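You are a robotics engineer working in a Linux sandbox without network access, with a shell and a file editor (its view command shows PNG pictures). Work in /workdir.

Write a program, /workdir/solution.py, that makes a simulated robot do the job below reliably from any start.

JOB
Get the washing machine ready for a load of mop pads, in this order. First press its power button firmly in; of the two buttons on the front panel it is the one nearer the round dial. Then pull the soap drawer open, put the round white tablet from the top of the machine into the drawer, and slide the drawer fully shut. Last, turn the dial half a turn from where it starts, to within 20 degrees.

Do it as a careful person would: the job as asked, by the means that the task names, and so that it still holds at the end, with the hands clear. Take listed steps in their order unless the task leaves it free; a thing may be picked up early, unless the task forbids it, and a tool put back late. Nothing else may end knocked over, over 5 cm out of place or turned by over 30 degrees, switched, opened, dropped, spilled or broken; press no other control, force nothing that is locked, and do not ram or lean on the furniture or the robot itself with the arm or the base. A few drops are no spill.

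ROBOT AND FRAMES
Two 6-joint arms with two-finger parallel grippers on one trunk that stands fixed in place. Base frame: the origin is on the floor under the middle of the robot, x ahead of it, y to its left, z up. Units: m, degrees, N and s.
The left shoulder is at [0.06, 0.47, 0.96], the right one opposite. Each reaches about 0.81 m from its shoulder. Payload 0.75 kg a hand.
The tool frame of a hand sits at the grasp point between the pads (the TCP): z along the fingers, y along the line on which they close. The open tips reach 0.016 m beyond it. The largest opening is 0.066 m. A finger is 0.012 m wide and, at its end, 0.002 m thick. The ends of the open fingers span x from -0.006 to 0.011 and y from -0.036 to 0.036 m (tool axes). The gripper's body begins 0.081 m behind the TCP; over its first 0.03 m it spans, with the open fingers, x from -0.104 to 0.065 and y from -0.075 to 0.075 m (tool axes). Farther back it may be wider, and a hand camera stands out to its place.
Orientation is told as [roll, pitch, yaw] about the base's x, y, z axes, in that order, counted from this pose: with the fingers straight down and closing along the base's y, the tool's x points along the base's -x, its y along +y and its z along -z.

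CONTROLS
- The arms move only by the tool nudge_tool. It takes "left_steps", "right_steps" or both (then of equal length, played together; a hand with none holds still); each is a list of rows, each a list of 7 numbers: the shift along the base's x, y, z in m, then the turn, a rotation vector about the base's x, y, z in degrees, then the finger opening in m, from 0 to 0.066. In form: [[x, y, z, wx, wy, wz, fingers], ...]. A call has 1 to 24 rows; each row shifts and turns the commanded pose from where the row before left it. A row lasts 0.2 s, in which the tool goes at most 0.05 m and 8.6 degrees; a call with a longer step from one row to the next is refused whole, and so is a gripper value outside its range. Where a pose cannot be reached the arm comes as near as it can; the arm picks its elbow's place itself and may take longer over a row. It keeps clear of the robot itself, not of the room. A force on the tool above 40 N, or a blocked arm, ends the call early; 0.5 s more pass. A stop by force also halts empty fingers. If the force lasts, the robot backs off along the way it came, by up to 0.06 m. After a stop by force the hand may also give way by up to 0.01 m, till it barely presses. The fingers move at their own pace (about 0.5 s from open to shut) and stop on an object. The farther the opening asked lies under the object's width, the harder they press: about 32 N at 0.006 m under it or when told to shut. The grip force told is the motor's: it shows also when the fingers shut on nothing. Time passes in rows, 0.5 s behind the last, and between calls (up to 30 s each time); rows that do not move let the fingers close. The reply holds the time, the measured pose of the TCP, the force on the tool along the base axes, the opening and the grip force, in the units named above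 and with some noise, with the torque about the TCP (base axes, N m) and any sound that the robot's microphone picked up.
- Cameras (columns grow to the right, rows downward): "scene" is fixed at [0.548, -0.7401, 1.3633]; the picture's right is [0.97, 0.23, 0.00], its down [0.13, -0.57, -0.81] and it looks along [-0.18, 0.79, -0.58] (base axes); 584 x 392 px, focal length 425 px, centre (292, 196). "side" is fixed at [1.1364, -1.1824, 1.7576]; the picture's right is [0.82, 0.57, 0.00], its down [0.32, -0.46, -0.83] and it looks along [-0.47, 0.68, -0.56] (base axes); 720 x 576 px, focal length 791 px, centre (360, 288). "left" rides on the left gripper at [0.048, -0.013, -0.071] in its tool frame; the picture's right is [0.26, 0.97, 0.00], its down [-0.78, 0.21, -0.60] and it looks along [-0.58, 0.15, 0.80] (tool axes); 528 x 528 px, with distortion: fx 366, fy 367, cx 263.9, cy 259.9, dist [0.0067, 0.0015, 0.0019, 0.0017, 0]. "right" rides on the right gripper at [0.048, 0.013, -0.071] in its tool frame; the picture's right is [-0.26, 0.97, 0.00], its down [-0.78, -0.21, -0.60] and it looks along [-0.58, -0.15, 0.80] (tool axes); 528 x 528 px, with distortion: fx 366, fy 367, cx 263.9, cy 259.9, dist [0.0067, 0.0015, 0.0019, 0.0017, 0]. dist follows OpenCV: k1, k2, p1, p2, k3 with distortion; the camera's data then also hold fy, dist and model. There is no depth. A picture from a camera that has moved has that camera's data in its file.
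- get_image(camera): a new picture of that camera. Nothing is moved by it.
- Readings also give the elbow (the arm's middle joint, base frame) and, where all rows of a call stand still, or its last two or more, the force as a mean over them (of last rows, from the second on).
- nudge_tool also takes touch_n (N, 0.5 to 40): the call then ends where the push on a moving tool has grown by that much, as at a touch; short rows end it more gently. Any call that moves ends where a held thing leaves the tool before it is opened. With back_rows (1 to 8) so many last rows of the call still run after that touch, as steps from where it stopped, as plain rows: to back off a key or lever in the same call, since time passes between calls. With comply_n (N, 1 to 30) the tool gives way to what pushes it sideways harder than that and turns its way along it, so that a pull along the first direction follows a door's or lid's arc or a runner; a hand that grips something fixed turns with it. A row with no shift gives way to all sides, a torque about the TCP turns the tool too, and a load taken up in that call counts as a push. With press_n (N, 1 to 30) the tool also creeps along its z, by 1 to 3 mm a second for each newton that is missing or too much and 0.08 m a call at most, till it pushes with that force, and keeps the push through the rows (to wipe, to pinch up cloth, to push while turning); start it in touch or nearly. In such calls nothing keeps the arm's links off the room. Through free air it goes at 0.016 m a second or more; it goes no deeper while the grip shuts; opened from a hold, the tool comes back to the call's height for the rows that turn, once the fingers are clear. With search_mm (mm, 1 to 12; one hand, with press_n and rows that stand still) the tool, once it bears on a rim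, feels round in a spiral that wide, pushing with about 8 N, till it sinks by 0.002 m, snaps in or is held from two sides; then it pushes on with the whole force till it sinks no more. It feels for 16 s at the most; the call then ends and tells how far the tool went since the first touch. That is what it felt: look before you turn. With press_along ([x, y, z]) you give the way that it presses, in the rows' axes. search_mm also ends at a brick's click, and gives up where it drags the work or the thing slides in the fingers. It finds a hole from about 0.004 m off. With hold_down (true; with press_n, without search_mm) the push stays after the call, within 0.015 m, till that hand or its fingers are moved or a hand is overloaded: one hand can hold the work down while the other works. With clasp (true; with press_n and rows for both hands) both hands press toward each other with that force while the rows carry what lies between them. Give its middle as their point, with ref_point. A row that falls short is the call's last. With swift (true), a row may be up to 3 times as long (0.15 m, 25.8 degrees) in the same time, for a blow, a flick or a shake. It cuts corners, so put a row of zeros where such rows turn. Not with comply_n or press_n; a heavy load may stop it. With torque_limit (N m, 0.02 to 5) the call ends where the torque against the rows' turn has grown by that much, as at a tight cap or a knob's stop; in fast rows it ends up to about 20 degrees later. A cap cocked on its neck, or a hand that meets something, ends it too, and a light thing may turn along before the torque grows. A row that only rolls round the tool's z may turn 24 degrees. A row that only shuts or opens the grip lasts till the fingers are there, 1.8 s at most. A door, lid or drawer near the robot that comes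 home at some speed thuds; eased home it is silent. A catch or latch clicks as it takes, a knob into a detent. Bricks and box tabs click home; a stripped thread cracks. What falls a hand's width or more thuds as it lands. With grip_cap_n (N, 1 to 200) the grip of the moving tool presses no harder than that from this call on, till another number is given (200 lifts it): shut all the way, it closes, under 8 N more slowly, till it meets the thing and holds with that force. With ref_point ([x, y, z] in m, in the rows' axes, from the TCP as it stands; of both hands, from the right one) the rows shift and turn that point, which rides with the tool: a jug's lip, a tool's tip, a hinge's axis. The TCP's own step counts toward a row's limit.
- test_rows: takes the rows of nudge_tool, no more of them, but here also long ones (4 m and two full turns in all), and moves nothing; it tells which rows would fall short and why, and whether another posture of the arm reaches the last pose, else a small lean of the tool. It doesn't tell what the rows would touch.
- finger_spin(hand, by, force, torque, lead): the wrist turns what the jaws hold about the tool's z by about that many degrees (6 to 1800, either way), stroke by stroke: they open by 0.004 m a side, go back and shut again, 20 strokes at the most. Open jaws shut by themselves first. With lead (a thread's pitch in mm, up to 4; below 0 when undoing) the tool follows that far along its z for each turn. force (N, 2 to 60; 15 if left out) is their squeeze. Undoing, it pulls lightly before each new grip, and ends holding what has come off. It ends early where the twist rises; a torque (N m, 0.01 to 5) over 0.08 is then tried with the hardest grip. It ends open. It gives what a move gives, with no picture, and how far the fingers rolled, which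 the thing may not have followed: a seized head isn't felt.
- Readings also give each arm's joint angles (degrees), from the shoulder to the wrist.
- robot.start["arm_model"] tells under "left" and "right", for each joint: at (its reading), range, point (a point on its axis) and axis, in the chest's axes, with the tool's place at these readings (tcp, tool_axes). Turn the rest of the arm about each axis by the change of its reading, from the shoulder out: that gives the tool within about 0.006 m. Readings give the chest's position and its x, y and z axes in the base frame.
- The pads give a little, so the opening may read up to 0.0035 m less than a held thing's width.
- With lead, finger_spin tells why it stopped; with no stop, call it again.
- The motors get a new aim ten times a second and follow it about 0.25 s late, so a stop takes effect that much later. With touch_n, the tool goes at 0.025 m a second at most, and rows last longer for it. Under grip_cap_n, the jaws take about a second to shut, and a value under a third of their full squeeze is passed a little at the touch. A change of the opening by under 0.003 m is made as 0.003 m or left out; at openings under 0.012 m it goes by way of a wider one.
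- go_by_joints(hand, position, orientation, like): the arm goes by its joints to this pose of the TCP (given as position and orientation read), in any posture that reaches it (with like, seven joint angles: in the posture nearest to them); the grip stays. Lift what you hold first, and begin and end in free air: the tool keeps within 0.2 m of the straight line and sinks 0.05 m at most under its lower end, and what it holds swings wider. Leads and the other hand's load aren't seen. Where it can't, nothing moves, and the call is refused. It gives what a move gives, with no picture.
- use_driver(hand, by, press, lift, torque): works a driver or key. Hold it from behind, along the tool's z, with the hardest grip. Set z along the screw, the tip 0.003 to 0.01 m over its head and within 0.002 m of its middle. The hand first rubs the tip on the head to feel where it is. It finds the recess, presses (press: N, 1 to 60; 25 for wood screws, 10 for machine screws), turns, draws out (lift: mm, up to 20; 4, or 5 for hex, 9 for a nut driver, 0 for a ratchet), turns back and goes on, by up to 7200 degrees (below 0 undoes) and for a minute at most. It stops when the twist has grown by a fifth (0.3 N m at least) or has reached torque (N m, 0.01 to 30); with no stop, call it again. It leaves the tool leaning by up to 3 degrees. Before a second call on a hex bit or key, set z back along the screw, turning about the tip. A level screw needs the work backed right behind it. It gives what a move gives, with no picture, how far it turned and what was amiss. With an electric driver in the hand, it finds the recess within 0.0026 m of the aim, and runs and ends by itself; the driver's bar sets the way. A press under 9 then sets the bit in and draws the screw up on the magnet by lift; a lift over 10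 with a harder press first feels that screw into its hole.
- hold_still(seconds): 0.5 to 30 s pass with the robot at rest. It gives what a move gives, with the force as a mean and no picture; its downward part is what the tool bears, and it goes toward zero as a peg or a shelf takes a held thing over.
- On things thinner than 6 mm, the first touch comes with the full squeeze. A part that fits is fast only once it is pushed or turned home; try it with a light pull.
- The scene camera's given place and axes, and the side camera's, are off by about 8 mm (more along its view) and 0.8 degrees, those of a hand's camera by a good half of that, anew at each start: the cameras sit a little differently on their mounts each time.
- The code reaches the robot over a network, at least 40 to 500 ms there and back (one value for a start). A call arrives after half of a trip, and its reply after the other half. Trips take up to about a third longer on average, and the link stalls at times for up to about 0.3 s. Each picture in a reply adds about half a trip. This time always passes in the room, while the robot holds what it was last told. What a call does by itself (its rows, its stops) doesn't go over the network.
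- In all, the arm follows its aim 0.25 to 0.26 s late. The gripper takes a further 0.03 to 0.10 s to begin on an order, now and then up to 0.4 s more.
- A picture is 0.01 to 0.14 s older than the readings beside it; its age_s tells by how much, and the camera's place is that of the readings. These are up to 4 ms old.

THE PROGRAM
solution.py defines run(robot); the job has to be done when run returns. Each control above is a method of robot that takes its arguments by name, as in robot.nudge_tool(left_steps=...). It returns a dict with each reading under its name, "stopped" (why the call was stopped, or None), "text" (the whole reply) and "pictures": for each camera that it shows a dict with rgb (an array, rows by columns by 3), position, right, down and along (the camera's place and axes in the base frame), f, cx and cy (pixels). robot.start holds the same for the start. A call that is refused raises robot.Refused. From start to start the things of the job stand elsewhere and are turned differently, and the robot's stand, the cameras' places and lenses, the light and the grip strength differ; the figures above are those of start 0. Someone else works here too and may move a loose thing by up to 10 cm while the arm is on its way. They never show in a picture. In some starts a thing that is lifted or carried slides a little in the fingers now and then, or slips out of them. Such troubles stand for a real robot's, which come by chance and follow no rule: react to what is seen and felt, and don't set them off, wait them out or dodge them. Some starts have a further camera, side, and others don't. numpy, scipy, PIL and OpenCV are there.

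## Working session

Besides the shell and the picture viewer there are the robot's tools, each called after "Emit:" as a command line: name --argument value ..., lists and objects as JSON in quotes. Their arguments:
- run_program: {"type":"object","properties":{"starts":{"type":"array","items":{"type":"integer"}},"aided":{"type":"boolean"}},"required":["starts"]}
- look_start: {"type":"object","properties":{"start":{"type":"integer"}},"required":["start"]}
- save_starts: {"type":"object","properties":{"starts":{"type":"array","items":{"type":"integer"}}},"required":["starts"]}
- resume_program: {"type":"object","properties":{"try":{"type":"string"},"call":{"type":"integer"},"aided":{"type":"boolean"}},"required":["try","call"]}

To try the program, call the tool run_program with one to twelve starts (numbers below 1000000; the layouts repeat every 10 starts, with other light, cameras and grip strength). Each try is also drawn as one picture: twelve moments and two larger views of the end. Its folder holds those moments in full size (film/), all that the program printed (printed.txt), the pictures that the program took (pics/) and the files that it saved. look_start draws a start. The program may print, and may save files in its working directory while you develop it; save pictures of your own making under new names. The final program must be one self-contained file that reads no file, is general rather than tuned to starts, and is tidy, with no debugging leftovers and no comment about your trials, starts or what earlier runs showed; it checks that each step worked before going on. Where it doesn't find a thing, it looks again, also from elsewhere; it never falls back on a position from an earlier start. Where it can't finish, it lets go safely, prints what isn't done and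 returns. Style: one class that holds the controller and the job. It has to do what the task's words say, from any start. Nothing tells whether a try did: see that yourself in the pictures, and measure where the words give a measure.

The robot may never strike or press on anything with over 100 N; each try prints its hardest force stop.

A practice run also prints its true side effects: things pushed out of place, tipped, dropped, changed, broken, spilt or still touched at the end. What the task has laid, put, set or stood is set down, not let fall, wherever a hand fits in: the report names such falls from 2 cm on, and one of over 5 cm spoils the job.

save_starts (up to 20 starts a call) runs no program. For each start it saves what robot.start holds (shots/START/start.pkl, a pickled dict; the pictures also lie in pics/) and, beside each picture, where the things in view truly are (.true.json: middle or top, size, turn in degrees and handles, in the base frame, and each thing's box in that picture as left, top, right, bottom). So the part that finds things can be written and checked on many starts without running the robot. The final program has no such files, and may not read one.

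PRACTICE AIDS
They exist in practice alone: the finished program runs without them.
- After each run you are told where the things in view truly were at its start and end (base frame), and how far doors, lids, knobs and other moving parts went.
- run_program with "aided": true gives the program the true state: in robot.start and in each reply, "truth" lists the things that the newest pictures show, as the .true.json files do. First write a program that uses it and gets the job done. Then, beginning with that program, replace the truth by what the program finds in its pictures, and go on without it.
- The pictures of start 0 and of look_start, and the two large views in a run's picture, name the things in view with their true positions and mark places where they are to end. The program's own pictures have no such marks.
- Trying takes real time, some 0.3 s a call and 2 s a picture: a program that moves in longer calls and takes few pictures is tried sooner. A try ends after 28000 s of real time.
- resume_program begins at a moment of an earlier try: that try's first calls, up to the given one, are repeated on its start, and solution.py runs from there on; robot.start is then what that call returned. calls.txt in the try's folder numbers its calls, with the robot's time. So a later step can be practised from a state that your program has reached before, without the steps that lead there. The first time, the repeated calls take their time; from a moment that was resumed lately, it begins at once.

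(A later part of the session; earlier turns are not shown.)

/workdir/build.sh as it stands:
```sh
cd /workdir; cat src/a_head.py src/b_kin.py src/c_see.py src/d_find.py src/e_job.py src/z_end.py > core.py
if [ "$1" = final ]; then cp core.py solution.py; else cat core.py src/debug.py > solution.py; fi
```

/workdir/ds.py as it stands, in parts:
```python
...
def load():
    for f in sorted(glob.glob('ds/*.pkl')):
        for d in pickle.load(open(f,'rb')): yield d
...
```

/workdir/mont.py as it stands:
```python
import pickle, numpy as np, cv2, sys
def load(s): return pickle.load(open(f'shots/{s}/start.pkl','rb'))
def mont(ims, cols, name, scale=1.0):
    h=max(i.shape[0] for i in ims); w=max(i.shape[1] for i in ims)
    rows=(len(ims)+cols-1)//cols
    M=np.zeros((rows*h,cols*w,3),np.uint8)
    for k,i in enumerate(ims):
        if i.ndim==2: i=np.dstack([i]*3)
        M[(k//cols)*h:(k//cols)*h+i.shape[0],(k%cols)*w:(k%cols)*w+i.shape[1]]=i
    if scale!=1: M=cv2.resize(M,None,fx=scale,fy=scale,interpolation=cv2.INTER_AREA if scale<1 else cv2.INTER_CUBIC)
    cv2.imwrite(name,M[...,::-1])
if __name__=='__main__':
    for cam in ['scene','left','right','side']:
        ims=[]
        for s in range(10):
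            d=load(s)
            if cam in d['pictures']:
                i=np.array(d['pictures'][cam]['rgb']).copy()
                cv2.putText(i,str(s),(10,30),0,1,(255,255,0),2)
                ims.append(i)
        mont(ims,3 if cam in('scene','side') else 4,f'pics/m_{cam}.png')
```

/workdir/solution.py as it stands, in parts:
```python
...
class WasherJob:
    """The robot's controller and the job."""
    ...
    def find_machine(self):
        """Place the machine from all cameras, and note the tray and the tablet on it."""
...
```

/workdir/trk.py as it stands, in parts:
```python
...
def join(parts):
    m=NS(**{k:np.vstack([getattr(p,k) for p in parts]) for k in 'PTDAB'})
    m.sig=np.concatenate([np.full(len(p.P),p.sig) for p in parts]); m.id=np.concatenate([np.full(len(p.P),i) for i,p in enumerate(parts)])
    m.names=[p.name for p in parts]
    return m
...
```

Emit:
run_program --starts '[26,29,28,20,21,22]'

```text
start 26: the program ran to its end; ended at 14 s after 3 calls; force stops 0; side effects: none; picture: runs/012_start26/film.png
truly, at the start (base frame, m): washing machine power button middle [0.681, -0.238, 0.76], slid to -0.0 (shut 0.0, open 0.002); washing machine soap drawer middle [0.503, 0.058, 0.77], slid to 0.0 (shut 0.0, open 0.2); laundry tablet middle [0.719, 0.207, 0.86], turned -167.0 degrees; washing machine program dial middle [0.566, -0.134, 0.776], turned to -0.0 degrees (shut 0.0, open 315.0)
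truly, at the end (base frame, m): washing machine power button middle [0.681, -0.238, 0.76], slid to -0.0 (shut 0.0, open 0.002); washing machine soap drawer middle [0.503, 0.058, 0.77], slid to 0.0 (shut 0.0, open 0.2); laundry tablet middle [0.719, 0.207, 0.86], turned -167.0 degrees; washing machine program dial middle [0.566, -0.134, 0.776], turned to -0.0 degrees (shut 0.0, open 315.0)
truly, parts that move: washing machine power button slides from 0 (shut) to 2 (open) mm: -0 at the start, -0 to -0 on the way, -0 at the end; washing machine soap drawer slides from 0 (shut) to 200 (open) mm: 0 at the start, 0 to 0 on the way, 0 at the end; washing machine program dial turns from 0 (shut) to 315 (open) degrees: -0 at the start, -0 to -0 on the way, -0 at the end
Stopped: operands could not be broadcast together with shapes (3,) (0,) . Not done: find the machine, press the power button, open the soap drawer, put the tablet into the drawer, shut the drawer, turn the dial half a turn.
calls 3 views 4 clock 14 cpu 9

start 29: the program ran to its end; ended at 16 s after 4 calls; force stops 0; side effects: none; picture: runs/012_start29/film.png
truly, at the start (base frame, m): washing machine power button middle [0.681, -0.238, 0.76], slid to -0.0 (shut 0.0, open 0.002); washing machine soap drawer middle [0.503, 0.059, 0.77], slid to 0.0 (shut 0.0, open 0.2); laundry tablet middle [0.563, 0.13, 0.86], turned -155.0 degrees; washing machine program dial middle [0.566, -0.134, 0.776], turned to -0.0 degrees (shut 0.0, open 315.0)
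truly, at the end (base frame, m): washing machine power button middle [0.681, -0.238, 0.76], slid to -0.0 (shut 0.0, open 0.002); washing machine soap drawer middle [0.503, 0.059, 0.77], slid to 0.0 (shut 0.0, open 0.2); laundry tablet middle [0.563, 0.13, 0.86], turned -155.0 degrees; washing machine program dial middle [0.566, -0.134, 0.776], turned to -0.0 degrees (shut 0.0, open 315.0)
truly, parts that move: washing machine power button slides from 0 (shut) to 2 (open) mm: -0 at the start, -0 to -0 on the way, -0 at the end; washing machine soap drawer slides from 0 (shut) to 200 (open) mm: 0 at the start, 0 to 0 on the way, 0 at the end; washing machine program dial turns from 0 (shut) to 315 (open) degrees: -0 at the start, -0 to -0 on the way, -0 at the end
Stopped: operands could not be broadcast together with shapes (3,) (0,) . Not done: find the machine, press the power button, open the soap drawer, put the tablet into the drawer, shut the drawer, turn the dial half a turn.
calls 4 views 4 clock 16 cpu 10

start 28: the program ran to its end; ended at 112 s after 67 calls; force stops 0; side effects: none; picture: runs/012_start28/film.png
truly, at the start (base frame, m): washing machine soap drawer middle [0.747, 0.135, 0.77], slid to 0.0 (shut 0.0, open 0.2); laundry tablet middle [0.692, -0.215, 0.86], turned -149.0 degrees; washing machine program dial middle [0.656, -0.045, 0.776], turned to -0.0 degrees (shut 0.0, open 315.0)
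truly, at the end (base frame, m): washing machine soap drawer middle [0.561, 0.135, 0.77], slid to 0.186 (shut 0.0, open 0.2); laundry tablet middle [0.744, -0.174, 0.86], turned -162.0 degrees; washing machine soap drawer inside top [0.584, 0.179, 0.741], turned -90.0 degrees; washing machine program dial middle [0.656, -0.045, 0.776], turned to -0.0 degrees (shut 0.0, open 315.0)
truly, parts that move: washing machine soap drawer slides from 0 (shut) to 200 (open) mm: 0 at the start, 0 to 187.6 on the way, 186 at the end; washing machine program dial turns from 0 (shut) to 315 (open) degrees: -0 at the start, -0 to -0 on the way, -0 at the end; washing machine start button slides from 0 (shut) to 2 (open) mm: -0 at the start, -0 to -0 on the way, -0 at the end; washing machine door turns from 0 (shut) to 130 (open) degrees: 0 at the start, 0 to 0 on the way, 0 at the end; washing machine power button slides from 0 (shut) to 2 (open) mm: -0 at the start, -0 to 2 on the way, -0 at the end
Done: find the machine.
Done: press the power button.
Done: open the soap drawer.
Stopped: operands could not be broadcast together with shapes (3,) (0,) . Not done: put the tablet into the drawer, shut the drawer, turn the dial half a turn.
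calls 67 views 15 clock 111 cpu 14

start 20: the program ran to its end; ended at 13 s after 3 calls; force stops 0; side effects: none; picture: runs/012_start20/film.png
truly, at the start (base frame, m): washing machine soap drawer middle [0.503, 0.058, 0.77], slid to 0.0 (shut 0.0, open 0.2); laundry tablet middle [0.506, 0.107, 0.86], turned 102.0 degrees; washing machine program dial middle [0.566, -0.134, 0.776], turned to -0.0 degrees (shut 0.0, open 315.0); tablet tray middle [0.668, 0.039, 0.862], turned -135.0 degrees
truly, at the end (base frame, m): washing machine soap drawer middle [0.503, 0.058, 0.77], slid to 0.0 (shut 0.0, open 0.2); laundry tablet middle [0.506, 0.107, 0.86], turned 102.0 degrees; washing machine program dial middle [0.566, -0.134, 0.776], turned to -0.0 degrees (shut 0.0, open 315.0)
truly, parts that move: washing machine soap drawer slides from 0 (shut) to 200 (open) mm: 0 at the start, 0 to 0 on the way, 0 at the end; washing machine program dial turns from 0 (shut) to 315 (open) degrees: -0 at the start, -0 to -0 on the way, -0 at the end
Stopped: operands could not be broadcast together with shapes (3,) (0,) . Not done: find the machine, press the power button, open the soap drawer, put the tablet into the drawer, shut the drawer, turn the dial half a turn.
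calls 3 views 4 clock 13 cpu 9

start 21: the program ran to its end; ended at 14 s after 3 calls; force stops 0; side effects: none; picture: runs/012_start21/film.png
truly, at the start (base frame, m): washing machine power button middle [0.681, -0.238, 0.76], slid to -0.0 (shut 0.0, open 0.002); washing machine soap drawer middle [0.503, 0.059, 0.77], slid to 0.0 (shut 0.0, open 0.2); laundry tablet middle [0.707, -0.187, 0.86], turned 64.0 degrees; washing machine program dial middle [0.566, -0.134, 0.776], turned to -0.0 degrees (shut 0.0, open 315.0)
truly, at the end (base frame, m): washing machine power button middle [0.681, -0.238, 0.76], slid to -0.0 (shut 0.0, open 0.002); washing machine soap drawer middle [0.503, 0.059, 0.77], slid to 0.0 (shut 0.0, open 0.2); laundry tablet middle [0.707, -0.187, 0.86], turned 64.0 degrees; washing machine program dial middle [0.566, -0.134, 0.776], turned to -0.0 degrees (shut 0.0, open 315.0)
truly, parts that move: washing machine power button slides from 0 (shut) to 2 (open) mm: -0 at the start, -0 to -0 on the way, -0 at the end; washing machine soap drawer slides from 0 (shut) to 200 (open) mm: 0 at the start, 0 to 0 on the way, 0 at the end; washing machine program dial turns from 0 (shut) to 315 (open) degrees: -0 at the start, -0 to -0 on the way, -0 at the end
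Stopped: operands could not be broadcast together with shapes (3,) (0,) . Not done: find the machine, press the power button, open the soap drawer, put the tablet into the drawer, shut the drawer, turn the dial half a turn.
calls 3 views 4 clock 14 cpu 9

start 22: the program ran to its end; ended at 14 s after 3 calls; force stops 0; side effects: none; picture: runs/012_start22/film.png
truly, at the start (base frame, m): washing machine power button middle [0.717, -0.202, 0.76], slid to -0.0 (shut 0.0, open 0.002); washing machine soap drawer middle [0.539, 0.094, 0.77], slid to 0.0 (shut 0.0, open 0.2); laundry tablet middle [0.668, -0.115, 0.86], turned 176.0 degrees; washing machine program dial middle [0.601, -0.099, 0.776], turned to -0.0 degrees (shut 0.0, open 315.0)
truly, at the end (base frame, m): washing machine power button middle [0.717, -0.202, 0.76], slid to -0.0 (shut 0.0, open 0.002); washing machine soap drawer middle [0.539, 0.094, 0.77], slid to 0.0 (shut 0.0, open 0.2); laundry tablet middle [0.668, -0.115, 0.86], turned 176.0 degrees; washing machine program dial middle [0.601, -0.099, 0.776], turned to -0.0 degrees (shut 0.0, open 315.0)
truly, parts that move: washing machine power button slides from 0 (shut) to 2 (open) mm: -0 at the start, -0 to -0 on the way, -0 at the end; washing machine soap drawer slides from 0 (shut) to 200 (open) mm: 0 at the start, 0 to 0 on the way, 0 at the end; washing machine program dial turns from 0 (shut) to 315 (open) degrees: -0 at the start, -0 to -0 on the way, -0 at the end
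Stopped: operands could not be broadcast together with shapes (3,) (0,) . Not done: find the machine, press the power button, open the soap drawer, put the tablet into the drawer, shut the drawer, turn the dial half a turn.
calls 3 views 4 clock 14 cpu 10
```

```bash
cd /workdir; grep -A28 Traceback runs/012_start28/log.txt | tail -12 | cut -c1-200; grep -A28 Traceback runs/012_start20/log.txt | tail -12| cut -c1-200
```

```text
                                       ~~~~~~~~~~~~~~~~^^^^^^^^^^^^^^^^^^^^^^^^^^^
  File "solution.py", line 1496, in g
    try: r = f(self, *a, **k)
             ~^^^^^^^^^^^^^^^
  File "solution.py", line 969, in spot_tablet
    found.append(self.measure_tablet(view, guess, Z, np.full(3, 0.003)))
                 ~~~~~~~~~~~~~~~~~~~^^^^^^^^^^^^^^^^^^^^^^^^^^^^^^^^^^^
  File "solution.py", line 1543, in _measure2
    view.top = best.score; _mark(self, view, best, axis, "")
                           ~~~~~^^^^^^^^^^^^^^^^^^^^^^^^^^^^
  File "solution.py", line 1532, in _mark
    for a in self.pixels(view, carried(B, self.ring(best.middle + k * 0.0092 * axis, axis, 0.0194, True, 0, 48)[:, :3])):
    found.append(self.measure_tablet(view, guess, Z, np.full(3, 0.003)))
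                 ~~~~~~~~~~~~~~~~~~~^^^^^^^^^^^^^^^^^^^^^^^^^^^^^^^^^^^
  File "solution.py", line 1543, in _measure2
    view.top = best.score; _mark(self, view, best, axis, "")
                           ~~~~~^^^^^^^^^^^^^^^^^^^^^^^^^^^^
  File "solution.py", line 1532, in _mark
    for a in self.pixels(view, carried(B, self.ring(best.middle + k * 0.0092 * axis, axis, 0.0194, True, 0, 48)[:, :3])):
                                          ~~~~~~~~~^^^^^^^^^^^^^^^^^^^^^^^^^^^^^^^^^^^^^^^^^^^^^^^^^^^^^^^^^^^^
  File "solution.py", line 506, in ring
    return np.c_[middle + radius * out, np.cross(face, out) * 2 * np.pi * radius / count,
                 ~~~~~~~^~~~~~~~~~~~~~
ValueError: operands could not be broadcast together with shapes (3,) (0,) 
```

```bash
cd /workdir; sed -i 's/0.0194, True, 0, 48/0.0194, 0, 48/' src/debug.py; sh build.sh; mkdir -p /tmp/smoke; cd /tmp/smoke; PYTHONPATH=/workdir python3 - <<'E'
import os,pickle
import solution as S
from types import SimpleNamespace as Bag
d=pickle.load(open('/workdir/shots/6/start.pkl','rb')); j=S.WasherJob(Bag(start=d)); j.find_machine(); print('\n'.join(S._LOG)[:2500])
E
```

```text
Traceback (most recent call last):
  File "<stdin>", line 2, in <module>
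  File "/workdir/solution.py", line 15, in <module>
    import cv2
ModuleNotFoundError: No module named 'cv2'
```

```bash
cd /tmp/smoke; cat > /workdir/smoke.py <<'E'
import os,pickle,sys
sys.path.insert(0,'/workdir'); os.chdir('/tmp/smoke')
import solution as S
from types import SimpleNamespace as Bag
d=pickle.load(open('/workdir/shots/6/start.pkl','rb')); j=S.WasherJob(Bag(start=d)); j.find_machine(); print('\n'.join(getattr(S,'_LOG',[]))[:2500], j.machine, j.tablet)
E
python3 /workdir/smoke.py | cut -c1-200
```

```text
find_machine() t=0
  find_mount(right, dict) -> True 
  find_mount(left, dict) -> True 
  fit_stand((view0,view1,view2,view3), [  0.575  -0.14  -45.   ]) -> bag [  0.572  -0.132 -45.355] share 0.88 worth 40.8
  fit_stand((view0,view1,view2,view3), [  0.63   -0.195 -45.   ]) -> bag [  0.597  -0.164 -44.422] share 0.71 worth 26.3
  fit_stand((view0,view1,view2,view3), [  0.67  -0.24 -47.  ]) -> bag [  0.671  -0.234 -45.719] share 0.49 worth 7.5
  survey_lid((view0,view1,view2,view3)) t=0
    register(view0) -> True share 0.91 len 2135 ch [ 0.3 -0.3  0.4] [-2.1  2.3 -2.6]
    register(view1) -> True share 0.85 len 1373 ch [-1.1  1.7  1.8] [ 3.1 -4.3  2.6] err [-0.4  0.  -0.   1.3  1.5 -2. ] [ 3. -3.  1.]
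    register(view2) -> True share 0.76 len 477 ch [ 4.8 -1.6 -0.9] [ 0.4 10.3  1.5] err [ 0.1 -0.4 -0.3 -5.  -0.3 -0.9] [-1.  0.  1.]
    register(view3) -> True share 0.94 len 653 ch [-0.2  0.2 -0.4] [-2.5 -1.9 -2.7]
    spot_tablet((view0,view1,view2,view3), 0.8500, (-0.3000,0), (0.3000,0.5520)) -> [-0.138  0.354  0.859] side 1.31 [-139.9  339.3  858.7]; left 1.2 [-137.5  353.9  859.4]; scene 1.06 [-136.3  337.9 
 [-0.711  0.703  0.    -0.132]
 [ 0.     0.     1.     0.   ]
 [ 0.     0.     0.     1.   ]] [-0.138  0.354  0.859]
```

Emit:
run_program --starts '[26,29,28,20,21,22]'

```text
start 26: the program ran to its end; ended at 208 s after 138 calls; force stops 0; side effects: none; picture: runs/013_start26/film.png
truly, at the start (base frame, m): washing machine power button middle [0.681, -0.238, 0.76], slid to -0.0 (shut 0.0, open 0.002); washing machine soap drawer middle [0.503, 0.058, 0.77], slid to 0.0 (shut 0.0, open 0.2); laundry tablet middle [0.719, 0.207, 0.86], turned -167.0 degrees; washing machine program dial middle [0.566, -0.134, 0.776], turned to -0.0 degrees (shut 0.0, open 315.0)
truly, at the end (base frame, m): washing machine power button middle [0.681, -0.238, 0.76], slid to -0.0 (shut 0.0, open 0.002); washing machine soap drawer middle [0.503, 0.058, 0.77], slid to -0.0 (shut 0.0, open 0.2); laundry tablet middle [0.48, 0.094, 0.751], turned -180.0 degrees; washing machine soap drawer inside top [0.488, 0.106, 0.741], turned -45.0 degrees; washing machine program dial middle [0.566, -0.134, 0.776], turned to 180.6 degrees (shut 0.0, open 315.0)
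truly, parts that move: washing machine power button slides from 0 (shut) to 2 (open) mm: -0 at the start, -0 to 2 on the way, -0 at the end; washing machine soap drawer slides from 0 (shut) to 200 (open) mm: 0 at the start, 0 to 187 on the way, -0 at the end; washing machine program dial turns from 0 (shut) to 315 (open) degrees: -0 at the start, -0 to 180.9 on the way, 180.6 at the end; washing machine start button slides from 0 (shut) to 2 (open) mm: -0 at the start, -0 to -0 on the way, -0 at the end; washing machine door turns from 0 (shut) to 130 (open) degrees: 0 at the start, 0 to 0 on the way, 0 at the end
Done: find the machine.
Done: press the power button.
Done: open the soap drawer.
Done: put the tablet into the drawer.
Done: shut the drawer.
Done: turn the dial half a turn.
calls 138 views 26 clock 208 cpu 18

start 29: the program ran to its end; ended at 88 s after 51 calls; force stops 0; side effects: none; picture: runs/013_start29/film.png
truly, at the start (base frame, m): washing machine power button middle [0.681, -0.238, 0.76], slid to -0.0 (shut 0.0, open 0.002); washing machine soap drawer middle [0.503, 0.059, 0.77], slid to 0.0 (shut 0.0, open 0.2); laundry tablet middle [0.563, 0.13, 0.86], turned -155.0 degrees; washing machine program dial middle [0.566, -0.134, 0.776], turned to -0.0 degrees (shut 0.0, open 315.0)
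truly, at the end (base frame, m): washing machine power button middle [0.681, -0.238, 0.76], slid to -0.0 (shut 0.0, open 0.002); washing machine soap drawer middle [0.372, -0.073, 0.77], slid to 0.1854 (shut 0.0, open 0.2); laundry tablet middle [0.563, 0.13, 0.86], turned -155.0 degrees; washing machine soap drawer inside top [0.357, -0.025, 0.741], turned -45.0 degrees; washing machine program dial middle [0.566, -0.134, 0.776], turned to -0.0 degrees (shut 0.0, open 315.0)
truly, parts that move: washing machine power button slides from 0 (shut) to 2 (open) mm: -0 at the start, -0 to 2 on the way, -0 at the end; washing machine soap drawer slides from 0 (shut) to 200 (open) mm: 0 at the start, 0 to 186.5 on the way, 185.4 at the end; washing machine program dial turns from 0 (shut) to 315 (open) degrees: -0 at the start, -0 to -0 on the way, -0 at the end; washing machine start button slides from 0 (shut) to 2 (open) mm: -0 at the start, -0 to -0 on the way, -0 at the end; washing machine door turns from 0 (shut) to 130 (open) degrees: 0 at the start, 0 to 0 on the way, 0 at the end
Done: find the machine.
Done: press the power button.
Stopped: no free way for the right arm. Not done: open the soap drawer, put the tablet into the drawer, shut the drawer, turn the dial half a turn.
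calls 51 views 9 clock 88 cpu 12

start 28: the program ran to its end; ended at 318 s after 200 calls; force stops 1, the hardest at 40 N; side effects: none; picture: runs/013_start28/film.png
truly, at the start (base frame, m): washing machine soap drawer middle [0.747, 0.135, 0.77], slid to 0.0 (shut 0.0, open 0.2); laundry tablet middle [0.692, -0.215, 0.86], turned -149.0 degrees; washing machine program dial middle [0.656, -0.045, 0.776], turned to -0.0 degrees (shut 0.0, open 315.0)
truly, at the end (base frame, m): washing machine soap drawer middle [0.747, 0.135, 0.77], slid to -0.0 (shut 0.0, open 0.2); laundry tablet middle [0.762, 0.168, 0.751], turned -35.0 degrees; washing machine program dial middle [0.656, -0.045, 0.776], turned to 135.6 degrees (shut 0.0, open 315.0)
truly, parts that move: washing machine soap drawer slides from 0 (shut) to 200 (open) mm: 0 at the start, 0 to 187.7 on the way, -0 at the end; washing machine program dial turns from 0 (shut) to 315 (open) degrees: -0 at the start, -0 to 135.6 on the way, 135.6 at the end; washing machine start button slides from 0 (shut) to 2 (open) mm: -0 at the start, -0 to -0 on the way, -0 at the end; washing machine door turns from 0 (shut) to 130 (open) degrees: 0 at the start, 0 to 0 on the way, 0 at the end; washing machine power button slides from 0 (shut) to 2 (open) mm: -0 at the start, -0 to 2 on the way, -0 at the end
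Done: find the machine.
Done: press the power button.
Done: open the soap drawer.
Done: put the tablet into the drawer.
stopped stopped in row 2 (left hand): the force on the tool passed its limit at 40 N (the readings are from  #132
Done: shut the drawer.
Stopped: no arm can reach the dial. Not done: turn the dial half a turn.
calls 200 views 40 clock 318 cpu 24

start 20: the program ran to its end; ended at 207 s after 133 calls; force stops 0; side effects: none; picture: runs/013_start20/film.png
truly, at the start (base frame, m): washing machine soap drawer middle [0.503, 0.058, 0.77], slid to 0.0 (shut 0.0, open 0.2); laundry tablet middle [0.506, 0.107, 0.86], turned 102.0 degrees; washing machine program dial middle [0.566, -0.134, 0.776], turned to -0.0 degrees (shut 0.0, open 315.0); tablet tray middle [0.668, 0.039, 0.862], turned -135.0 degrees
truly, at the end (base frame, m): washing machine soap drawer middle [0.503, 0.058, 0.77], slid to -0.0 (shut 0.0, open 0.2); laundry tablet middle [0.487, 0.094, 0.751], turned -33.0 degrees; washing machine program dial middle [0.566, -0.134, 0.776], turned to 179.6 degrees (shut 0.0, open 315.0)
truly, parts that move: washing machine soap drawer slides from 0 (shut) to 200 (open) mm: 0 at the start, 0 to 188.3 on the way, -0 at the end; washing machine program dial turns from 0 (shut) to 315 (open) degrees: -0 at the start, -0 to 179.6 on the way, 179.6 at the end; washing machine start button slides from 0 (shut) to 2 (open) mm: -0 at the start, -0 to -0 on the way, -0 at the end; washing machine door turns from 0 (shut) to 130 (open) degrees: 0 at the start, 0 to 0 on the way, 0 at the end; washing machine power button slides from 0 (shut) to 2 (open) mm: -0 at the start, -0 to 2 on the way, -0 at the end
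Done: find the machine.
Done: press the power button.
Done: open the soap drawer.
Done: put the tablet into the drawer.
Done: shut the drawer.
Done: turn the dial half a turn.
calls 133 views 25 clock 206 cpu 18

start 21: the program ran to its end; ended at 191 s after 128 calls; force stops 0; side effects: none; picture: runs/013_start21/film.png
truly, at the start (base frame, m): washing machine power button middle [0.681, -0.238, 0.76], slid to -0.0 (shut 0.0, open 0.002); washing machine soap drawer middle [0.503, 0.059, 0.77], slid to 0.0 (shut 0.0, open 0.2); laundry tablet middle [0.707, -0.187, 0.86], turned 64.0 degrees; washing machine program dial middle [0.566, -0.134, 0.776], turned to -0.0 degrees (shut 0.0, open 315.0)
truly, at the end (base frame, m): washing machine power button middle [0.681, -0.238, 0.76], slid to -0.0 (shut 0.0, open 0.002); washing machine soap drawer middle [0.503, 0.059, 0.77], slid to -0.0 (shut 0.0, open 0.2); laundry tablet middle [0.482, 0.102, 0.751], turned 4.0 degrees; washing machine program dial middle [0.566, -0.134, 0.776], turned to 179.3 degrees (shut 0.0, open 315.0)
truly, parts that move: washing machine power button slides from 0 (shut) to 2 (open) mm: -0 at the start, -0 to 2 on the way, -0 at the end; washing machine soap drawer slides from 0 (shut) to 200 (open) mm: 0 at the start, 0 to 187.7 on the way, -0 at the end; washing machine program dial turns from 0 (shut) to 315 (open) degrees: -0 at the start, -0 to 179.3 on the way, 179.3 at the end; washing machine start button slides from 0 (shut) to 2 (open) mm: -0 at the start, -0 to -0 on the way, -0 at the end; washing machine door turns from 0 (shut) to 130 (open) degrees: 0 at the start, 0 to 0 on the way, 0 at the end
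Done: find the machine.
Done: press the power button.
Done: open the soap drawer.
Done: put the tablet into the drawer.
Done: shut the drawer.
Done: turn the dial half a turn.
calls 128 views 25 clock 191 cpu 18

start 22: the program ran to its end; ended at 198 s after 127 calls; force stops 0; side effects: none; picture: runs/013_start22/film.png
truly, at the start (base frame, m): washing machine power button middle [0.717, -0.202, 0.76], slid to -0.0 (shut 0.0, open 0.002); washing machine soap drawer middle [0.539, 0.094, 0.77], slid to 0.0 (shut 0.0, open 0.2); laundry tablet middle [0.668, -0.115, 0.86], turned 176.0 degrees; washing machine program dial middle [0.601, -0.099, 0.776], turned to -0.0 degrees (shut 0.0, open 315.0)
truly, at the end (base frame, m): washing machine power button middle [0.717, -0.202, 0.76], slid to -0.0 (shut 0.0, open 0.002); washing machine soap drawer middle [0.539, 0.094, 0.77], slid to -0.0 (shut 0.0, open 0.2); laundry tablet middle [0.523, 0.13, 0.751], turned -87.0 degrees; washing machine program dial middle [0.601, -0.099, 0.776], turned to 180.6 degrees (shut 0.0, open 315.0)
truly, parts that move: washing machine power button slides from 0 (shut) to 2 (open) mm: -0 at the start, -0 to 2 on the way, -0 at the end; washing machine soap drawer slides from 0 (shut) to 200 (open) mm: 0 at the start, 0 to 187.3 on the way, -0 at the end; washing machine program dial turns from 0 (shut) to 315 (open) degrees: -0 at the start, -0 to 180.6 on the way, 180.6 at the end; washing machine start button slides from 0 (shut) to 2 (open) mm: -0 at the start, -0 to -0 on the way, -0 at the end; washing machine door turns from 0 (shut) to 130 (open) degrees: 0 at the start, 0 to 0 on the way, 0 at the end
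Done: find the machine.
Done: press the power button.
Done: open the soap drawer.
Done: put the tablet into the drawer.
Done: shut the drawer.
Done: turn the dial half a turn.
calls 127 views 25 clock 198 cpu 18
```

```bash
cd /workdir; grep -A60 "^open_drawer" runs/013_start29/log.txt | grep -v "File\|~~\|^    try\|\^\^" | cut -c1-250
```

```text
open_drawer() t=47
  plan_pull() -> plan(right b1 ease0.93 worth0.70 [[-147.   -20.7  754. ] y21 p-0 r90] q[ 38.  64.  97. 152.  71. -84.]) 
  pull_drawer(plan(right b1 ease0.93 worth0.70 [[-147.   -20.7  754. ] y21 p-0 r90] q[ 38.  64.  97. 152.  71. -84.])) t=47
    close_in(plan(right b1 ease0.93 worth0.70 [[-147.   -20.7  754. ] y21 p-0 r90] q[ 38.  64.  97. 152.  71. -84.])) t=47
      go_to(plan(right b1 ease0.93 worth0.70 [[-147.   -20.7  754. ] y21 p-0 r90] q[ 38.  64.  97. 152.  71. -84.])) t=47
        go_by_joints(right, [ 31.035  55.442 117.996 145.89   81.775 -89.149]) -> True at [[-115.  -102.7  784.8] y21 p0 r90] F[3.1 6.5 3.2] w0.0659   #30 dq[ 0.1 -0.1 -0.2  0.  -0.5  0.1]
      register(view7) -> True share 0.97 len 3224 ch [-0.5 -0.4 -0.2] [ 0.  -5.5 -1.8] err [ 0.3  0.2  0.2 -0.4  2.5  2.5] [ 2. -4.  2.]
      glide(right, [[-130.9  -62.7  754. ] y21 p-0 r90]) -> True at [[-131.5  -62.2  754.4] y21 p0 r90] F[ -1.  -10.1   9.9] w0.0659   #32
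      register(view8) -> True share 0.94 len 2398 ch [0.1 0.  0.2] [ 0.1 -0.5 -0.7] err [ 0.3  0.2  0.1 -0.6  2.7  2.5] [ 2. -4.  1.]
    = view8 
    grip(right, 0.0480) -> 0.0481 at [[-131.6  -61.7  753. ] y21 p0 r90] F[-1.3 -7.9 10.3] w0.0481   #34
    glide(right, [[-147.   -28.7  754. ] y21 p-0 r90]) -> True at [[-146.9  -29.   754.2] y21 p0 r90] F[ -0.7 -12.2  11.1] w0.0481   #35
    glide(right, [[-147.   -20.7  754. ] y21 p-0 r90]) -> True at [[-145.5  -19.6  753.6] y21 p0 r90] F[ -1.  -12.4  10.6] w0.0481   #36
    grip(right, 0) -> 0.0218 at [[-145.7  -18.9  756. ] y21 p-0 r90] F[  0.9 -21.2  14.4] w0.0218   #37
    glide(right, [[-145.7  -53.9  756. ] y21 p-0 r90]) -> True at [[-145.5  -52.3  756.3] y21 p-0 r90] F[  0.4  13.6 -17. ] w0.0218   #38
    glide(right, [[-145.5  -87.3  756.3] y21 p-0 r90]) -> True at [[-145.1  -85.3  756.5] y21 p-1 r89] F[ -0.7  11.3 -16.6] w0.0218   #39
    glide(right, [[-145.1 -120.3  756.5] y21 p-1 r89]) -> True at [[-145.  -118.2  756.4] y21 p-1 r89] F[ -1.8  10.2 -15.8] w0.0218   #40
    glide(right, [[-145.  -153.2  756.4] y21 p-1 r89]) -> True at [[-145.  -150.7  756.5] y20 p-1 r89] F[-1.9 10.5  0.1] w0.0218   #41
    glide(right, [[-145.  -185.7  756.5] y20 p-1 r89]) -> True at [[-145.  -182.7  756.6] y20 p-2 r89] F[-2.9 10.7 -0.6] w0.0218   #42
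    glide(right, [[-145.  -208.9  756.6] y20 p-2 r89]) -> True at [[-144.6 -205.9  756.6] y20 p-2 r89] F[-0.9 10.5 -0.3] w0.0215   #43
    grip(right, 0.0480) -> 0.0477 at [[-144.4 -205.8  757.1] y20 p-2 r88] F[-0.4 -4.4  2.6] w0.0477   #45
    glide(right, [[-134.9 -232.1  756.1] y20 p-2 r88]) -> True at [[-133.9 -228.9  757.9] y19 p-2 r88] F[ 2.2  8.3 -0.1] w0.0477   #46
  check_drawer(right) t=79
    look_at(right, [-0.19  -0.104  0.8  ], the drawer) t=79
      go_to(plan(right b1 ease1.00 worth0.78 [[-190.  -185.   932.4] y-0 p75 r0] q[ 56.   8. 107.  -3.  48.  11.])) t=79
        glide(right, [[ -82.5 -244.3  750.9] y19 p-2 r88]) -> True at [[ -82.2 -244.   748.8] y19 p-2 r87] F[-6.3 -7.7 -4.5] w0.0477   #47
        grip(right, 0.0660) -> 0.0655 at [[ -81.5 -243.8  749.4] y19 p-2 r87] F[-3.1 -7.1 -2.3] w0.0655   #48
  Traceback (most recent call last):
RuntimeError: no free way for the right arm

clear_hands() t=82
  go_by_joints(right, [-13.661  28.052 153.78   85.201  96.35  -85.754]) -> True at [[ -76.7 -345.9  928.5] y37 p-9 r98] F[  4.8   3.8 -13.3] w0.0655   #49 dq[ 0.1 -0.5 -0.5  0.2 -0.5 -0. ]
```

```bash
cd /workdir; grep -A400 "^load_tablet" runs/013_start28/log.txt | grep -E "plan_|sight_tablet|spot_tablet|STOPPED|pointer|grip\(|hand_over|measure_" | cut -c1-215; grep -B14 -A6 STOPPED runs/013_start28/log.txt | cut -c1-200
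```

```text
        spot_tablet((view11,view12,view13,view14), 0.8500, (-0.3000,0), (0.3000,0.5520)) -> [0.166 0.023 0.859] side 1.02 [166.1  22.9 858.9]; scene 0.97 [166.4  25.4 860.2]; right 0.47 [283.7 141.5 860.9]; right 0.
    plan_tablet() -> plan(right b1 ease1.00 worth0.65 [[166.1  18.7 870.1] y-0 p55 r0] q[ 27.  53.  49. -21.  47.  37.]) 
    sight_tablet(right) t=110
      spot_tablet((view15), 0.8500, (-0.3000,0), (0.3000,0.5520)) -> [0.164 0.024 0.863] right 1.26 [164.3  24.2 862.6]; right 0.63 [185.9 284.9 860.1]; right 0.61 [229.4 287.2 859.4]; right 0.58 [259.9 287.6 859.3]
    sight_tablet(right) t=112
      spot_tablet((view16), 0.8500, (-0.3000,0), (0.3000,0.5520)) -> [0.215 0.045 0.86 ] right 0.79 [214.6  44.8 859.6]; right 0.55 [175.1 154.2 859.8]; right 0.49 [182.1 208.  859.5]; right 0.38 [202.2 107.5 860.1]
    plan_tablet() -> plan(right b1 ease1.00 worth0.65 [[214.6  40.6 870.8] y-0 p55 r0] q[ 21.  53.  48. -18.  46.  30.]) 
    sight_tablet(right) t=116
      spot_tablet((view17), 0.8500, (-0.3000,0), (0.3000,0.5520)) -> [0.258 0.061 0.86 ] right 0.92 [258.3  60.5 860.3]; right 0.59 [190.  284.4 859.8]; right 0.58 [232.7 284.2 859.9]; right 0.57 [264.6 282.6 860.3]
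    plan_tablet() -> plan(right b1 ease1.00 worth0.65 [[258.3  56.3 871.5] y-0 p55 r0] q[ 17.  53.  48. -14.  45.  24.]) 
    sight_tablet(right) t=119
      spot_tablet((view18), 0.8500, (-0.3000,0), (0.3000,0.5520)) -> [0.258 0.06  0.862] right 1.26 [257.6  59.7 861.8]; right 0.6 [272.6 281.2 860.3]; right 0.54 [229.5 283.5 859.8]; right 0.54 [193.6 282.6 860.1];
    sight_tablet(right) t=122
      spot_tablet((view19), 0.8500, (-0.3000,0), (0.3000,0.5520)) -> [0.258 0.062 0.86 ] right 0.82 [258.1  61.9 859.6]; right 0.7 [242.2 279.1 862.9]; right 0.4 [288.3 147.3 860.7]; right 0.4 [232.6 114.  860.1];
    grip(right, 0) -> 0.0388 at [[257.2  58.8 871.7] y-0 p55 r-0] F[ 2.5 -9.7  2.2] w0.0388   #81
  hand_over(right) t=130
    grip(left, 0.0660) -> 0.0660 at [[-520.5 -300.7 1121.8] y-1 p82 r4] F[0.1 5.  0.6] w0.0660   #83
    measure_tablet 20 [  -6.735 -256.608 1040.337] from [  -2.486 -254.794 1035.777] 1.15
    measure_tablet 21 [  -4.049 -257.298 1040.036] from [  -6.735 -256.608 1040.337] 1.05
    grip(left, 0) -> 0.0388 at [[ -10.9 -258.6 1039.5] y-91 p6 r132] F[-5.2 -2.   1.3] w0.0388   #94
    grip(right, 0.0660) -> 0.0656 at [[  11.5 -257.5 1036.7] y64 p21 r135] F[-0.2 -0.4 -2.8] w0.0656   #96
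    grip(left, 0.0490) -> 0.0486 at [[-222.4  -92.8  766.3] y-88 p82 r2] F[ 9.4 15.9 -1.7] w0.0486   #111
        grip(left, 0.0660) -> 0.0656 at [[-227.5  -93.6  894. ] y-89 p82 r1] F[ 7.8 16.2 -2.4] w0.0656   #115
    spot_tablet((view24), 0.7410, [-0.262 -0.158], [-0.192 -0.018]) -> [-0.218 -0.095  0.751] left 1.38 [-217.5  -94.6  751.3]; left 1.15 [  -6.7 -256.6 1040.3]; left 1.05 [  -4.  -257.3 1040. ]; left 0.38 [-202.  -
  plan_push(0.1880) -> plan(left b1 ease1.00 worth0.85 [[-185.  -16.  804.] y-0 p15 r0] q[  40.   61.   70. -114.   42.  139.]) 
  grip(left, 0) -> 0.0000 at [[-185.4 -246.9  849.6] y-0 p16 r1] F[1.6 0.9 5.1] w0.0000   #124
    STOPPED stopped in row 2 (left hand): the force on the tool passed its limit at 40 N (the readings are from after the stop); the commanded pose is now the measured one
        grip(left, 0.0660) -> 0.0660 at [[-186.2  -74.   800.3] y1 p15 r0] F[  8.7   8.6 -11.6] w0.0660   #134
    measure_drawer(view26) -> 0.0020 
  plan_stroke(180) -> plan(right b-1 ease0.64 worth-0.12 [[  3.1 -20.2 781.4] y17 p26 r34] q[ 42.  66.  56.  82. -23. -36.]) 
  pointer_angle(view29) -> 0.0274 
  grip(right, 0) -> 0.0505 at [[  1.3 -19.9 781.5] y17 p26 r34] F[ 0.9 -1.8  5.5] w0.0505   #148
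  grip(right, 0.0660) -> 0.0660 at [[  4.5 -20.1 777.8] y28 p15 r65] F[ 1.2 -1.2  0.5] w0.0660   #151
  pointer_angle(view30) -> 31.1216 
  plan_stroke(148.9057) -> plan(right b-1 ease0.52 worth-0.26 [[  3.6 -19.5 782.2] y21 p31 r36] q[ 41.  66.  53. 103. -18. -57.]) 
  grip(right, 0) -> 0.0507 at [[  2.4 -19.1 782.4] y20 p32 r36] F[ 3.7 -5.4  7. ] w0.0507   #162
  grip(right, 0.0660) -> 0.0660 at [[  5.3 -20.1 777.3] y35 p14 r73] F[ 0.6 -2.2  0.4] w0.0660   #165
  pointer_angle(view33) -> 69.1196 
  plan_stroke(110.9078) -> plan(right b-1 ease0.57 worth-0.11 [[  3.1 -20.2 781.4] y17 p26 r34] q[ 42.  67.  54.  85. -23. -39.]) 
  grip(right, 0) -> 0.0508 at [[  1.5 -20.  781.9] y17 p26 r34] F[  7.3 -11.6  10.3] w0.0508   #177
  grip(right, 0.0660) -> 0.0658 at [[  4.1 -20.4 779. ] y26 p16 r62] F[1.2 0.3 0.4] w0.0658   #180
  pointer_angle(view36) -> 96.4202 
  plan_stroke(83.6072) -> plan(right b-1 ease0.58 worth-0.06 [[  3.1 -20.2 781.4] y17 p26 r34] q[ 42.  67.  54.  86. -24. -39.]) 
  grip(right, 0) -> 0.0512 at [[  1.8 -19.4 781.3] y16 p26 r34] F[ 4.2 -7.9  7.6] w0.0512   #191
  grip(right, 0.0660) -> 0.0660 at [[  3.6 -20.5 778.4] y26 p17 r62] F[ 1.  -3.2 -2.3] w0.0660  click #194
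  pointer_angle(view39) -> 133.7936 
    plan = self.plan_stroke(wanted - turned)
  File "solution.py", line 1391, in plan_stroke
  plan_push(0.1880) -> plan(left b1 ease1.00 worth0.85 [[-185.  -16.  804.] y-0 p15 r0] q[  40.   61.   70. -114.   42.  139.]) 
  go_to(plan(left b1 ease1.00 worth0.85 [[-185.  -16.  804.] y-0 p15 r0] q[  40.   61.   70. -114.   42.  139.])) t=187
    go_by_joints(left, [36.5   31.031 60.463 -8.972 83.097 41.404]) -> True at [[-236.9 -170.   983.1] y36 p81 r36] F[13.7 19.7  3.1] w0.0656   #119 dq[ 0.   0.1 -0.2  0.5  0.2 -0.1]
    go_by_joints(left, [ 58.924  28.6   106.664 -82.022  66.807 135.602]) -> True at [[-238.5 -219.3  914. ] y21 p21 r1] F[11.7  6.5 -8. ] w0.0656   #121 dq[ 0.1  0.1 -0.4  0.9 -0.1 -0.4]
    go_by_joints(left, [  63.684   36.947  113.253 -104.935   62.212  154.743]) -> True at [[-184.5 -244.2  854.1] y1 p15 r-0] F[2.6 0.3 3.2] w0.0656   #122 dq[ 0.1  0.1 -0.5  0.9 -0.  -0.5]
  register(view25) -> True share 0.65 len 452 ch [-0.6  0.8 -0.3] [-2.  -2.1 -1.4] err [ 0.2 -0.1  1.  -0.4  1.8 -4.4] [-5. -1.  4.]
  grip(left, 0) -> 0.0000 at [[-185.4 -246.9  849.6] y-0 p16 r1] F[1.6 0.9 5.1] w0.0000   #124
  glide(left, [[-185. -224.  804.] y-0 p15 r0]) -> True at [[-184.6 -224.2  804.3] y0 p15 r-0] F[-7.3 -4.9  7.4] w0.0000   #125
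  glide(left, [[-185.  -31.  804.] y-0 p15 r0]) -> True at [[-182.   -33.9  802.6] y-0 p15 r0] F[ -9.7 -14.2   8.1] w0.0000   #127
  press(left, [[-185.  -16.  804.] y-0 p15 r0], 0.0160) t=206
    glide(left, [[-185.  -27.  804.] y-0 p15 r0]) -> True at [[-181.9  -29.9  802.6] y-1 p15 r-0] F[ -8.6 -15.6   8.7] w0.0000   #128
    glide(left, [[-185.  -27.  804.] y-0 p15 r0]) -> True at [[-184.9  -27.3  802.7] y-0 p15 r-0] F[ -8.6 -10.7   8. ] w0.0000   #129
    glide(left, [[-185.  -24.  804.] y-0 p15 r0]) -> True at [[-185.6  -24.1  803.2] y0 p15 r0] F[-10.6 -14.9   8.2] w0.0000  click #130
    glide(left, [[-185.  -22.  804.] y-0 p15 r0]) -> True at [[-185.5  -23.6  803.2] y1 p15 r0] F[-15.9 -25.9  10.6] w0.0000   #131
    STOPPED stopped in row 2 (left hand): the force on the tool passed its limit at 40 N (the readings are from after the stop); the commanded pose is now the measured one
    glide(left, [[-185.  -20.  804.] y-0 p15 r0]) -> False at [[-184.2  -23.3  803. ] y1 p15 r1] F[-1.1 -7.3  2.2] w0.0000 stopped in row 2 (left hand): the force on the tool passed its limit at 40 N 
  glide(left, [[-184.2  -73.3  803. ] y1 p15 r1]) -> True at [[-186.2  -73.7  799.8] y1 p15 r0] F[ 11.2  11.5 -12. ] w0.0000   #133
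  check_drawer(left) t=214
    look_at(left, [-0.19  -0.014  0.8  ], the drawer) t=214
      go_to(plan(left b1 ease0.94 worth0.72 [[-190.   -95.1  932.4] y-0 p75 r0] q[36. 48. 41. -9. 77. 42.])) t=214
        grip(left, 0.0660) -> 0.0660 at [[-186.2  -74.   800.3] y1 p15 r0] F[  8.7   8.6 -11.6] w0.0660   #134
```

```bash
cd /workdir; grep "register(" runs/013_start28/log.txt | grep err | cut -c1-170 | sed -n 1,40p; python3 - <<'E'
import cv2
from mont import mont
fs=['016t','019t','023','024','025','026']
mont([cv2.imread(f'runs/013_start28/ov_{f}.jpg')[...,::-1] for f in fs],3,'pics/m.png',0.9)
E
```

```text
    register(view1) -> True share 1.00 len 392 ch [-0.2  1.2  0.3] [-1.7 -1.3  0.6] err [-0.   0.   0.   0.6  1.  -0.5] [-0. -0.  0.]
    register(view2) -> True share 0.93 len 1380 ch [-1.5  2.4 -4.5] [ -5.  -10.6   4.1] err [ 0.6 -0.2 -0.1 -0.4  3.  -3.8] [-2. -2.  2.]
    register(view4) -> True share 0.99 len 1806 ch [ 0.6  0.2 -0.2] [ 3.2 -2.1  2.3] err [ 0.  -0.2  0.2  0.6  0.3 -0.2] [-2. -3.  1.]
    register(view5) -> True share 1.00 len 2061 ch [-0.   0.   0.1] [ 1.3 -0.3  0.4] err [-0.  -0.2  0.2  0.4  0.4 -0.2] [-3. -5.  1.]
  register(view6) -> True share 1.00 len 1770 ch [-0.  -0.1  0.2] [ 0.1 -0.5 -0.7] err [ 0.  -0.2  0.3  0.2  0.5 -0.1] [-3. -5.  0.]
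      register(view7) -> True share 0.85 len 1318 ch [ 0.3  0.5 -0.4] [ 0.1 -4.1  1.4] err [ 0.7 -0.3  0.3 -0.7  2.7 -4.2] [-4. -2.  3.]
      register(view8) -> True share 0.94 len 1203 ch [0.1 0.3 0.9] [-6.1 -0.  -1.4] err [ 0.3 -0.1  0.5 -0.3  2.2 -4.5] [-6. -1.  4.]
      register(view9) -> True share 0.90 len 1366 ch [0.1 0.1 0. ] [-0.1  0.1 -0.3] err [ 0.2 -0.   0.5 -0.3  2.2 -4.6] [-6. -1.  4.]
      register(view10) -> True share 0.92 len 2472 ch [-0.  -0.4  0.5] [0.1 1.3 0.4] err [ 0.1 -0.   0.5 -0.1  2.  -4.3] [-5. -1.  4.]
        register(view12) -> True share 0.98 len 608 ch [0.1 0.7 0.8] [-1.  -2.1  4.4] err [ 0.1 -0.3 -0.3  1.1  1.  -0.7] [-4. -6.  1.]
        register(view13) -> True share 0.93 len 2493 ch [-0. -0.  0.] [-0.1 -0.2  0. ] err [ 0.1 -0.1  0.5 -0.   2.  -4.3] [-5. -1.  4.]
      register(view15) -> True share 0.88 len 559 ch [0.1 0.2 0.2] [-3.3 -0.6 -1.2] err [ 0.3 -0.2 -0.2  1.2  0.7 -0.6] [-4. -5.  1.]
      register(view16) -> True share 0.92 len 1044 ch [ 0. -0.  0.] [ 0.  -0.5 -0.9] err [ 0.3 -0.1 -0.2  1.1  0.6 -0.6] [-4. -6.  1.]
      register(view17) -> True share 0.84 len 436 ch [-0. -0.  0.] [ 0.4 -0.   0. ] err [ 0.3 -0.1 -0.2  1.1  0.6 -0.6] [-4. -6.  1.]
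      register(view18) -> True share 0.75 len 349 ch [-0. -0.  0.] [ 0.1 -0.1 -0.1] err [ 0.3 -0.1 -0.2  1.1  0.7 -0.7] [-4. -6.  1.]
      register(view19) -> True share 0.81 len 422 ch [-0. -0.  0.] [ 0. -0. -0.] err [ 0.3 -0.1 -0.2  1.1  0.7 -0.7] [-4. -6.  1.]
    register(view22) -> True share 0.83 len 1530 ch [0.1 0.9 0.1] [-2.   1.7  1.1] err [ 0.1 -0.1  0.6 -0.9  2.3 -4.1] [-4. -1.  4.]
    register(view23) -> True share 0.86 len 1809 ch [ 0. -0. -0.] [-0.   0.8 -1.1] err [ 0.  -0.   0.4 -0.9  2.4 -4.1] [-4. -1.  3.]
      register(view24) -> True share 0.94 len 2085 ch [-0.2 -0.5 -0.1] [ 2.1 -3.3 -0.1] err [ 0.3 -0.1  0.6 -0.4  2.2 -4.1] [-5. -1.  3.]
  register(view25) -> True share 0.65 len 452 ch [-0.6  0.8 -0.3] [-2.  -2.1 -1.4] err [ 0.2 -0.1  1.  -0.4  1.8 -4.4] [-5. -1.  4.]
      register(view26) -> True share 0.58 len 1249 ch [-0.  -0.1  0.9] [1.2 1.  2.1] err [ 0.1 -0.2  1.1 -0.5  1.9 -3.7] [-5. -3.  5.]
    register(view27) -> True share 0.83 len 2177 ch [-0.4 -0.1  0.6] [ 5.5 -1.1  0.8] err [ 0.2 -0.4  0.3  0.7  1.4 -0.5] [ -4. -10.   2.]
    register(view28) -> True share 0.96 len 2504 ch [ 0.  -0.2  0. ] [ 0.6 -0.7 -1.7] err [ 0.3 -0.3  0.3  0.5  1.3 -0.4] [ -4. -11.   2.]
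  register(view29) -> True share 0.98 len 2573 ch [ 0. -0. -0.] [ 0.1  0.  -0.1] err [ 0.3 -0.2  0.3  0.5  1.2 -0.4] [ -4. -11.   2.]
  register(view30) -> True share 0.94 len 2218 ch [0.6 0.4 0.3] [-0.8  0.2  0.4] err [ 0.4 -0.2  0.2 -0.1  0.6  0.1] [ -3. -12.   1.]
    register(view31) -> True share 0.98 len 2697 ch [-0.4  0.4  0.1] [-0.1 -1.   0.8] err [ 0.5 -0.3  0.3  0.2  1.   0.1] [ -3. -13.   1.]
    register(view32) -> True share 0.95 len 2534 ch [-0.1 -0.1  0. ] [ 0.1 -0.2 -1. ] err [ 0.5 -0.2  0.4  0.2  1.   0.1] [ -3. -13.   1.]
  register(view33) -> True share 0.91 len 2218 ch [0.6 0.3 0. ] [-0.8 -0.   0.9] err [ 0.6 -0.2  0.2  0.3  0.4 -0. ] [ -3. -13.   1.]
    register(view34) -> True share 0.83 len 2149 ch [-0.3  0.1  0.4] [-0.2 -0.6  0.7] err [ 0.6 -0.3  0.2  0.4  1.  -0.1] [ -2. -14.   1.]
    register(view35) -> True share 0.97 len 2544 ch [-0.1 -0.2 -0. ] [ 0.2 -0.2 -0.8] err [ 0.6 -0.2  0.3  0.4  0.9 -0.1] [ -2. -14.   1.]
  register(view36) -> True share 0.96 len 2290 ch [0.5 0.1 0.2] [-0.1  0.7 -0.1] err [ 0.7 -0.2  0.2  0.   0.5  0. ] [ -2. -14.   1.]
    register(view37) -> True share 0.84 len 2203 ch [-0.4  0.2  0.1] [-0.3 -0.9  0.8] err [ 0.7 -0.3  0.2  0.3  0.9 -0. ] [ -1. -15.   1.]
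    register(view38) -> True share 0.98 len 2563 ch [-0.1 -0.1 -0.1] [ 0.3 -0.2 -0.9] err [ 0.8 -0.2  0.3  0.3  0.8 -0. ] [ -1. -15.   1.]
  register(view39) -> True share 0.97 len 2321 ch [0.5 0.1 0.1] [-0.1  0.6  0. ] err [ 0.8 -0.1  0.2  0.1  0.4  0. ] [ -1. -15.   1.]
```

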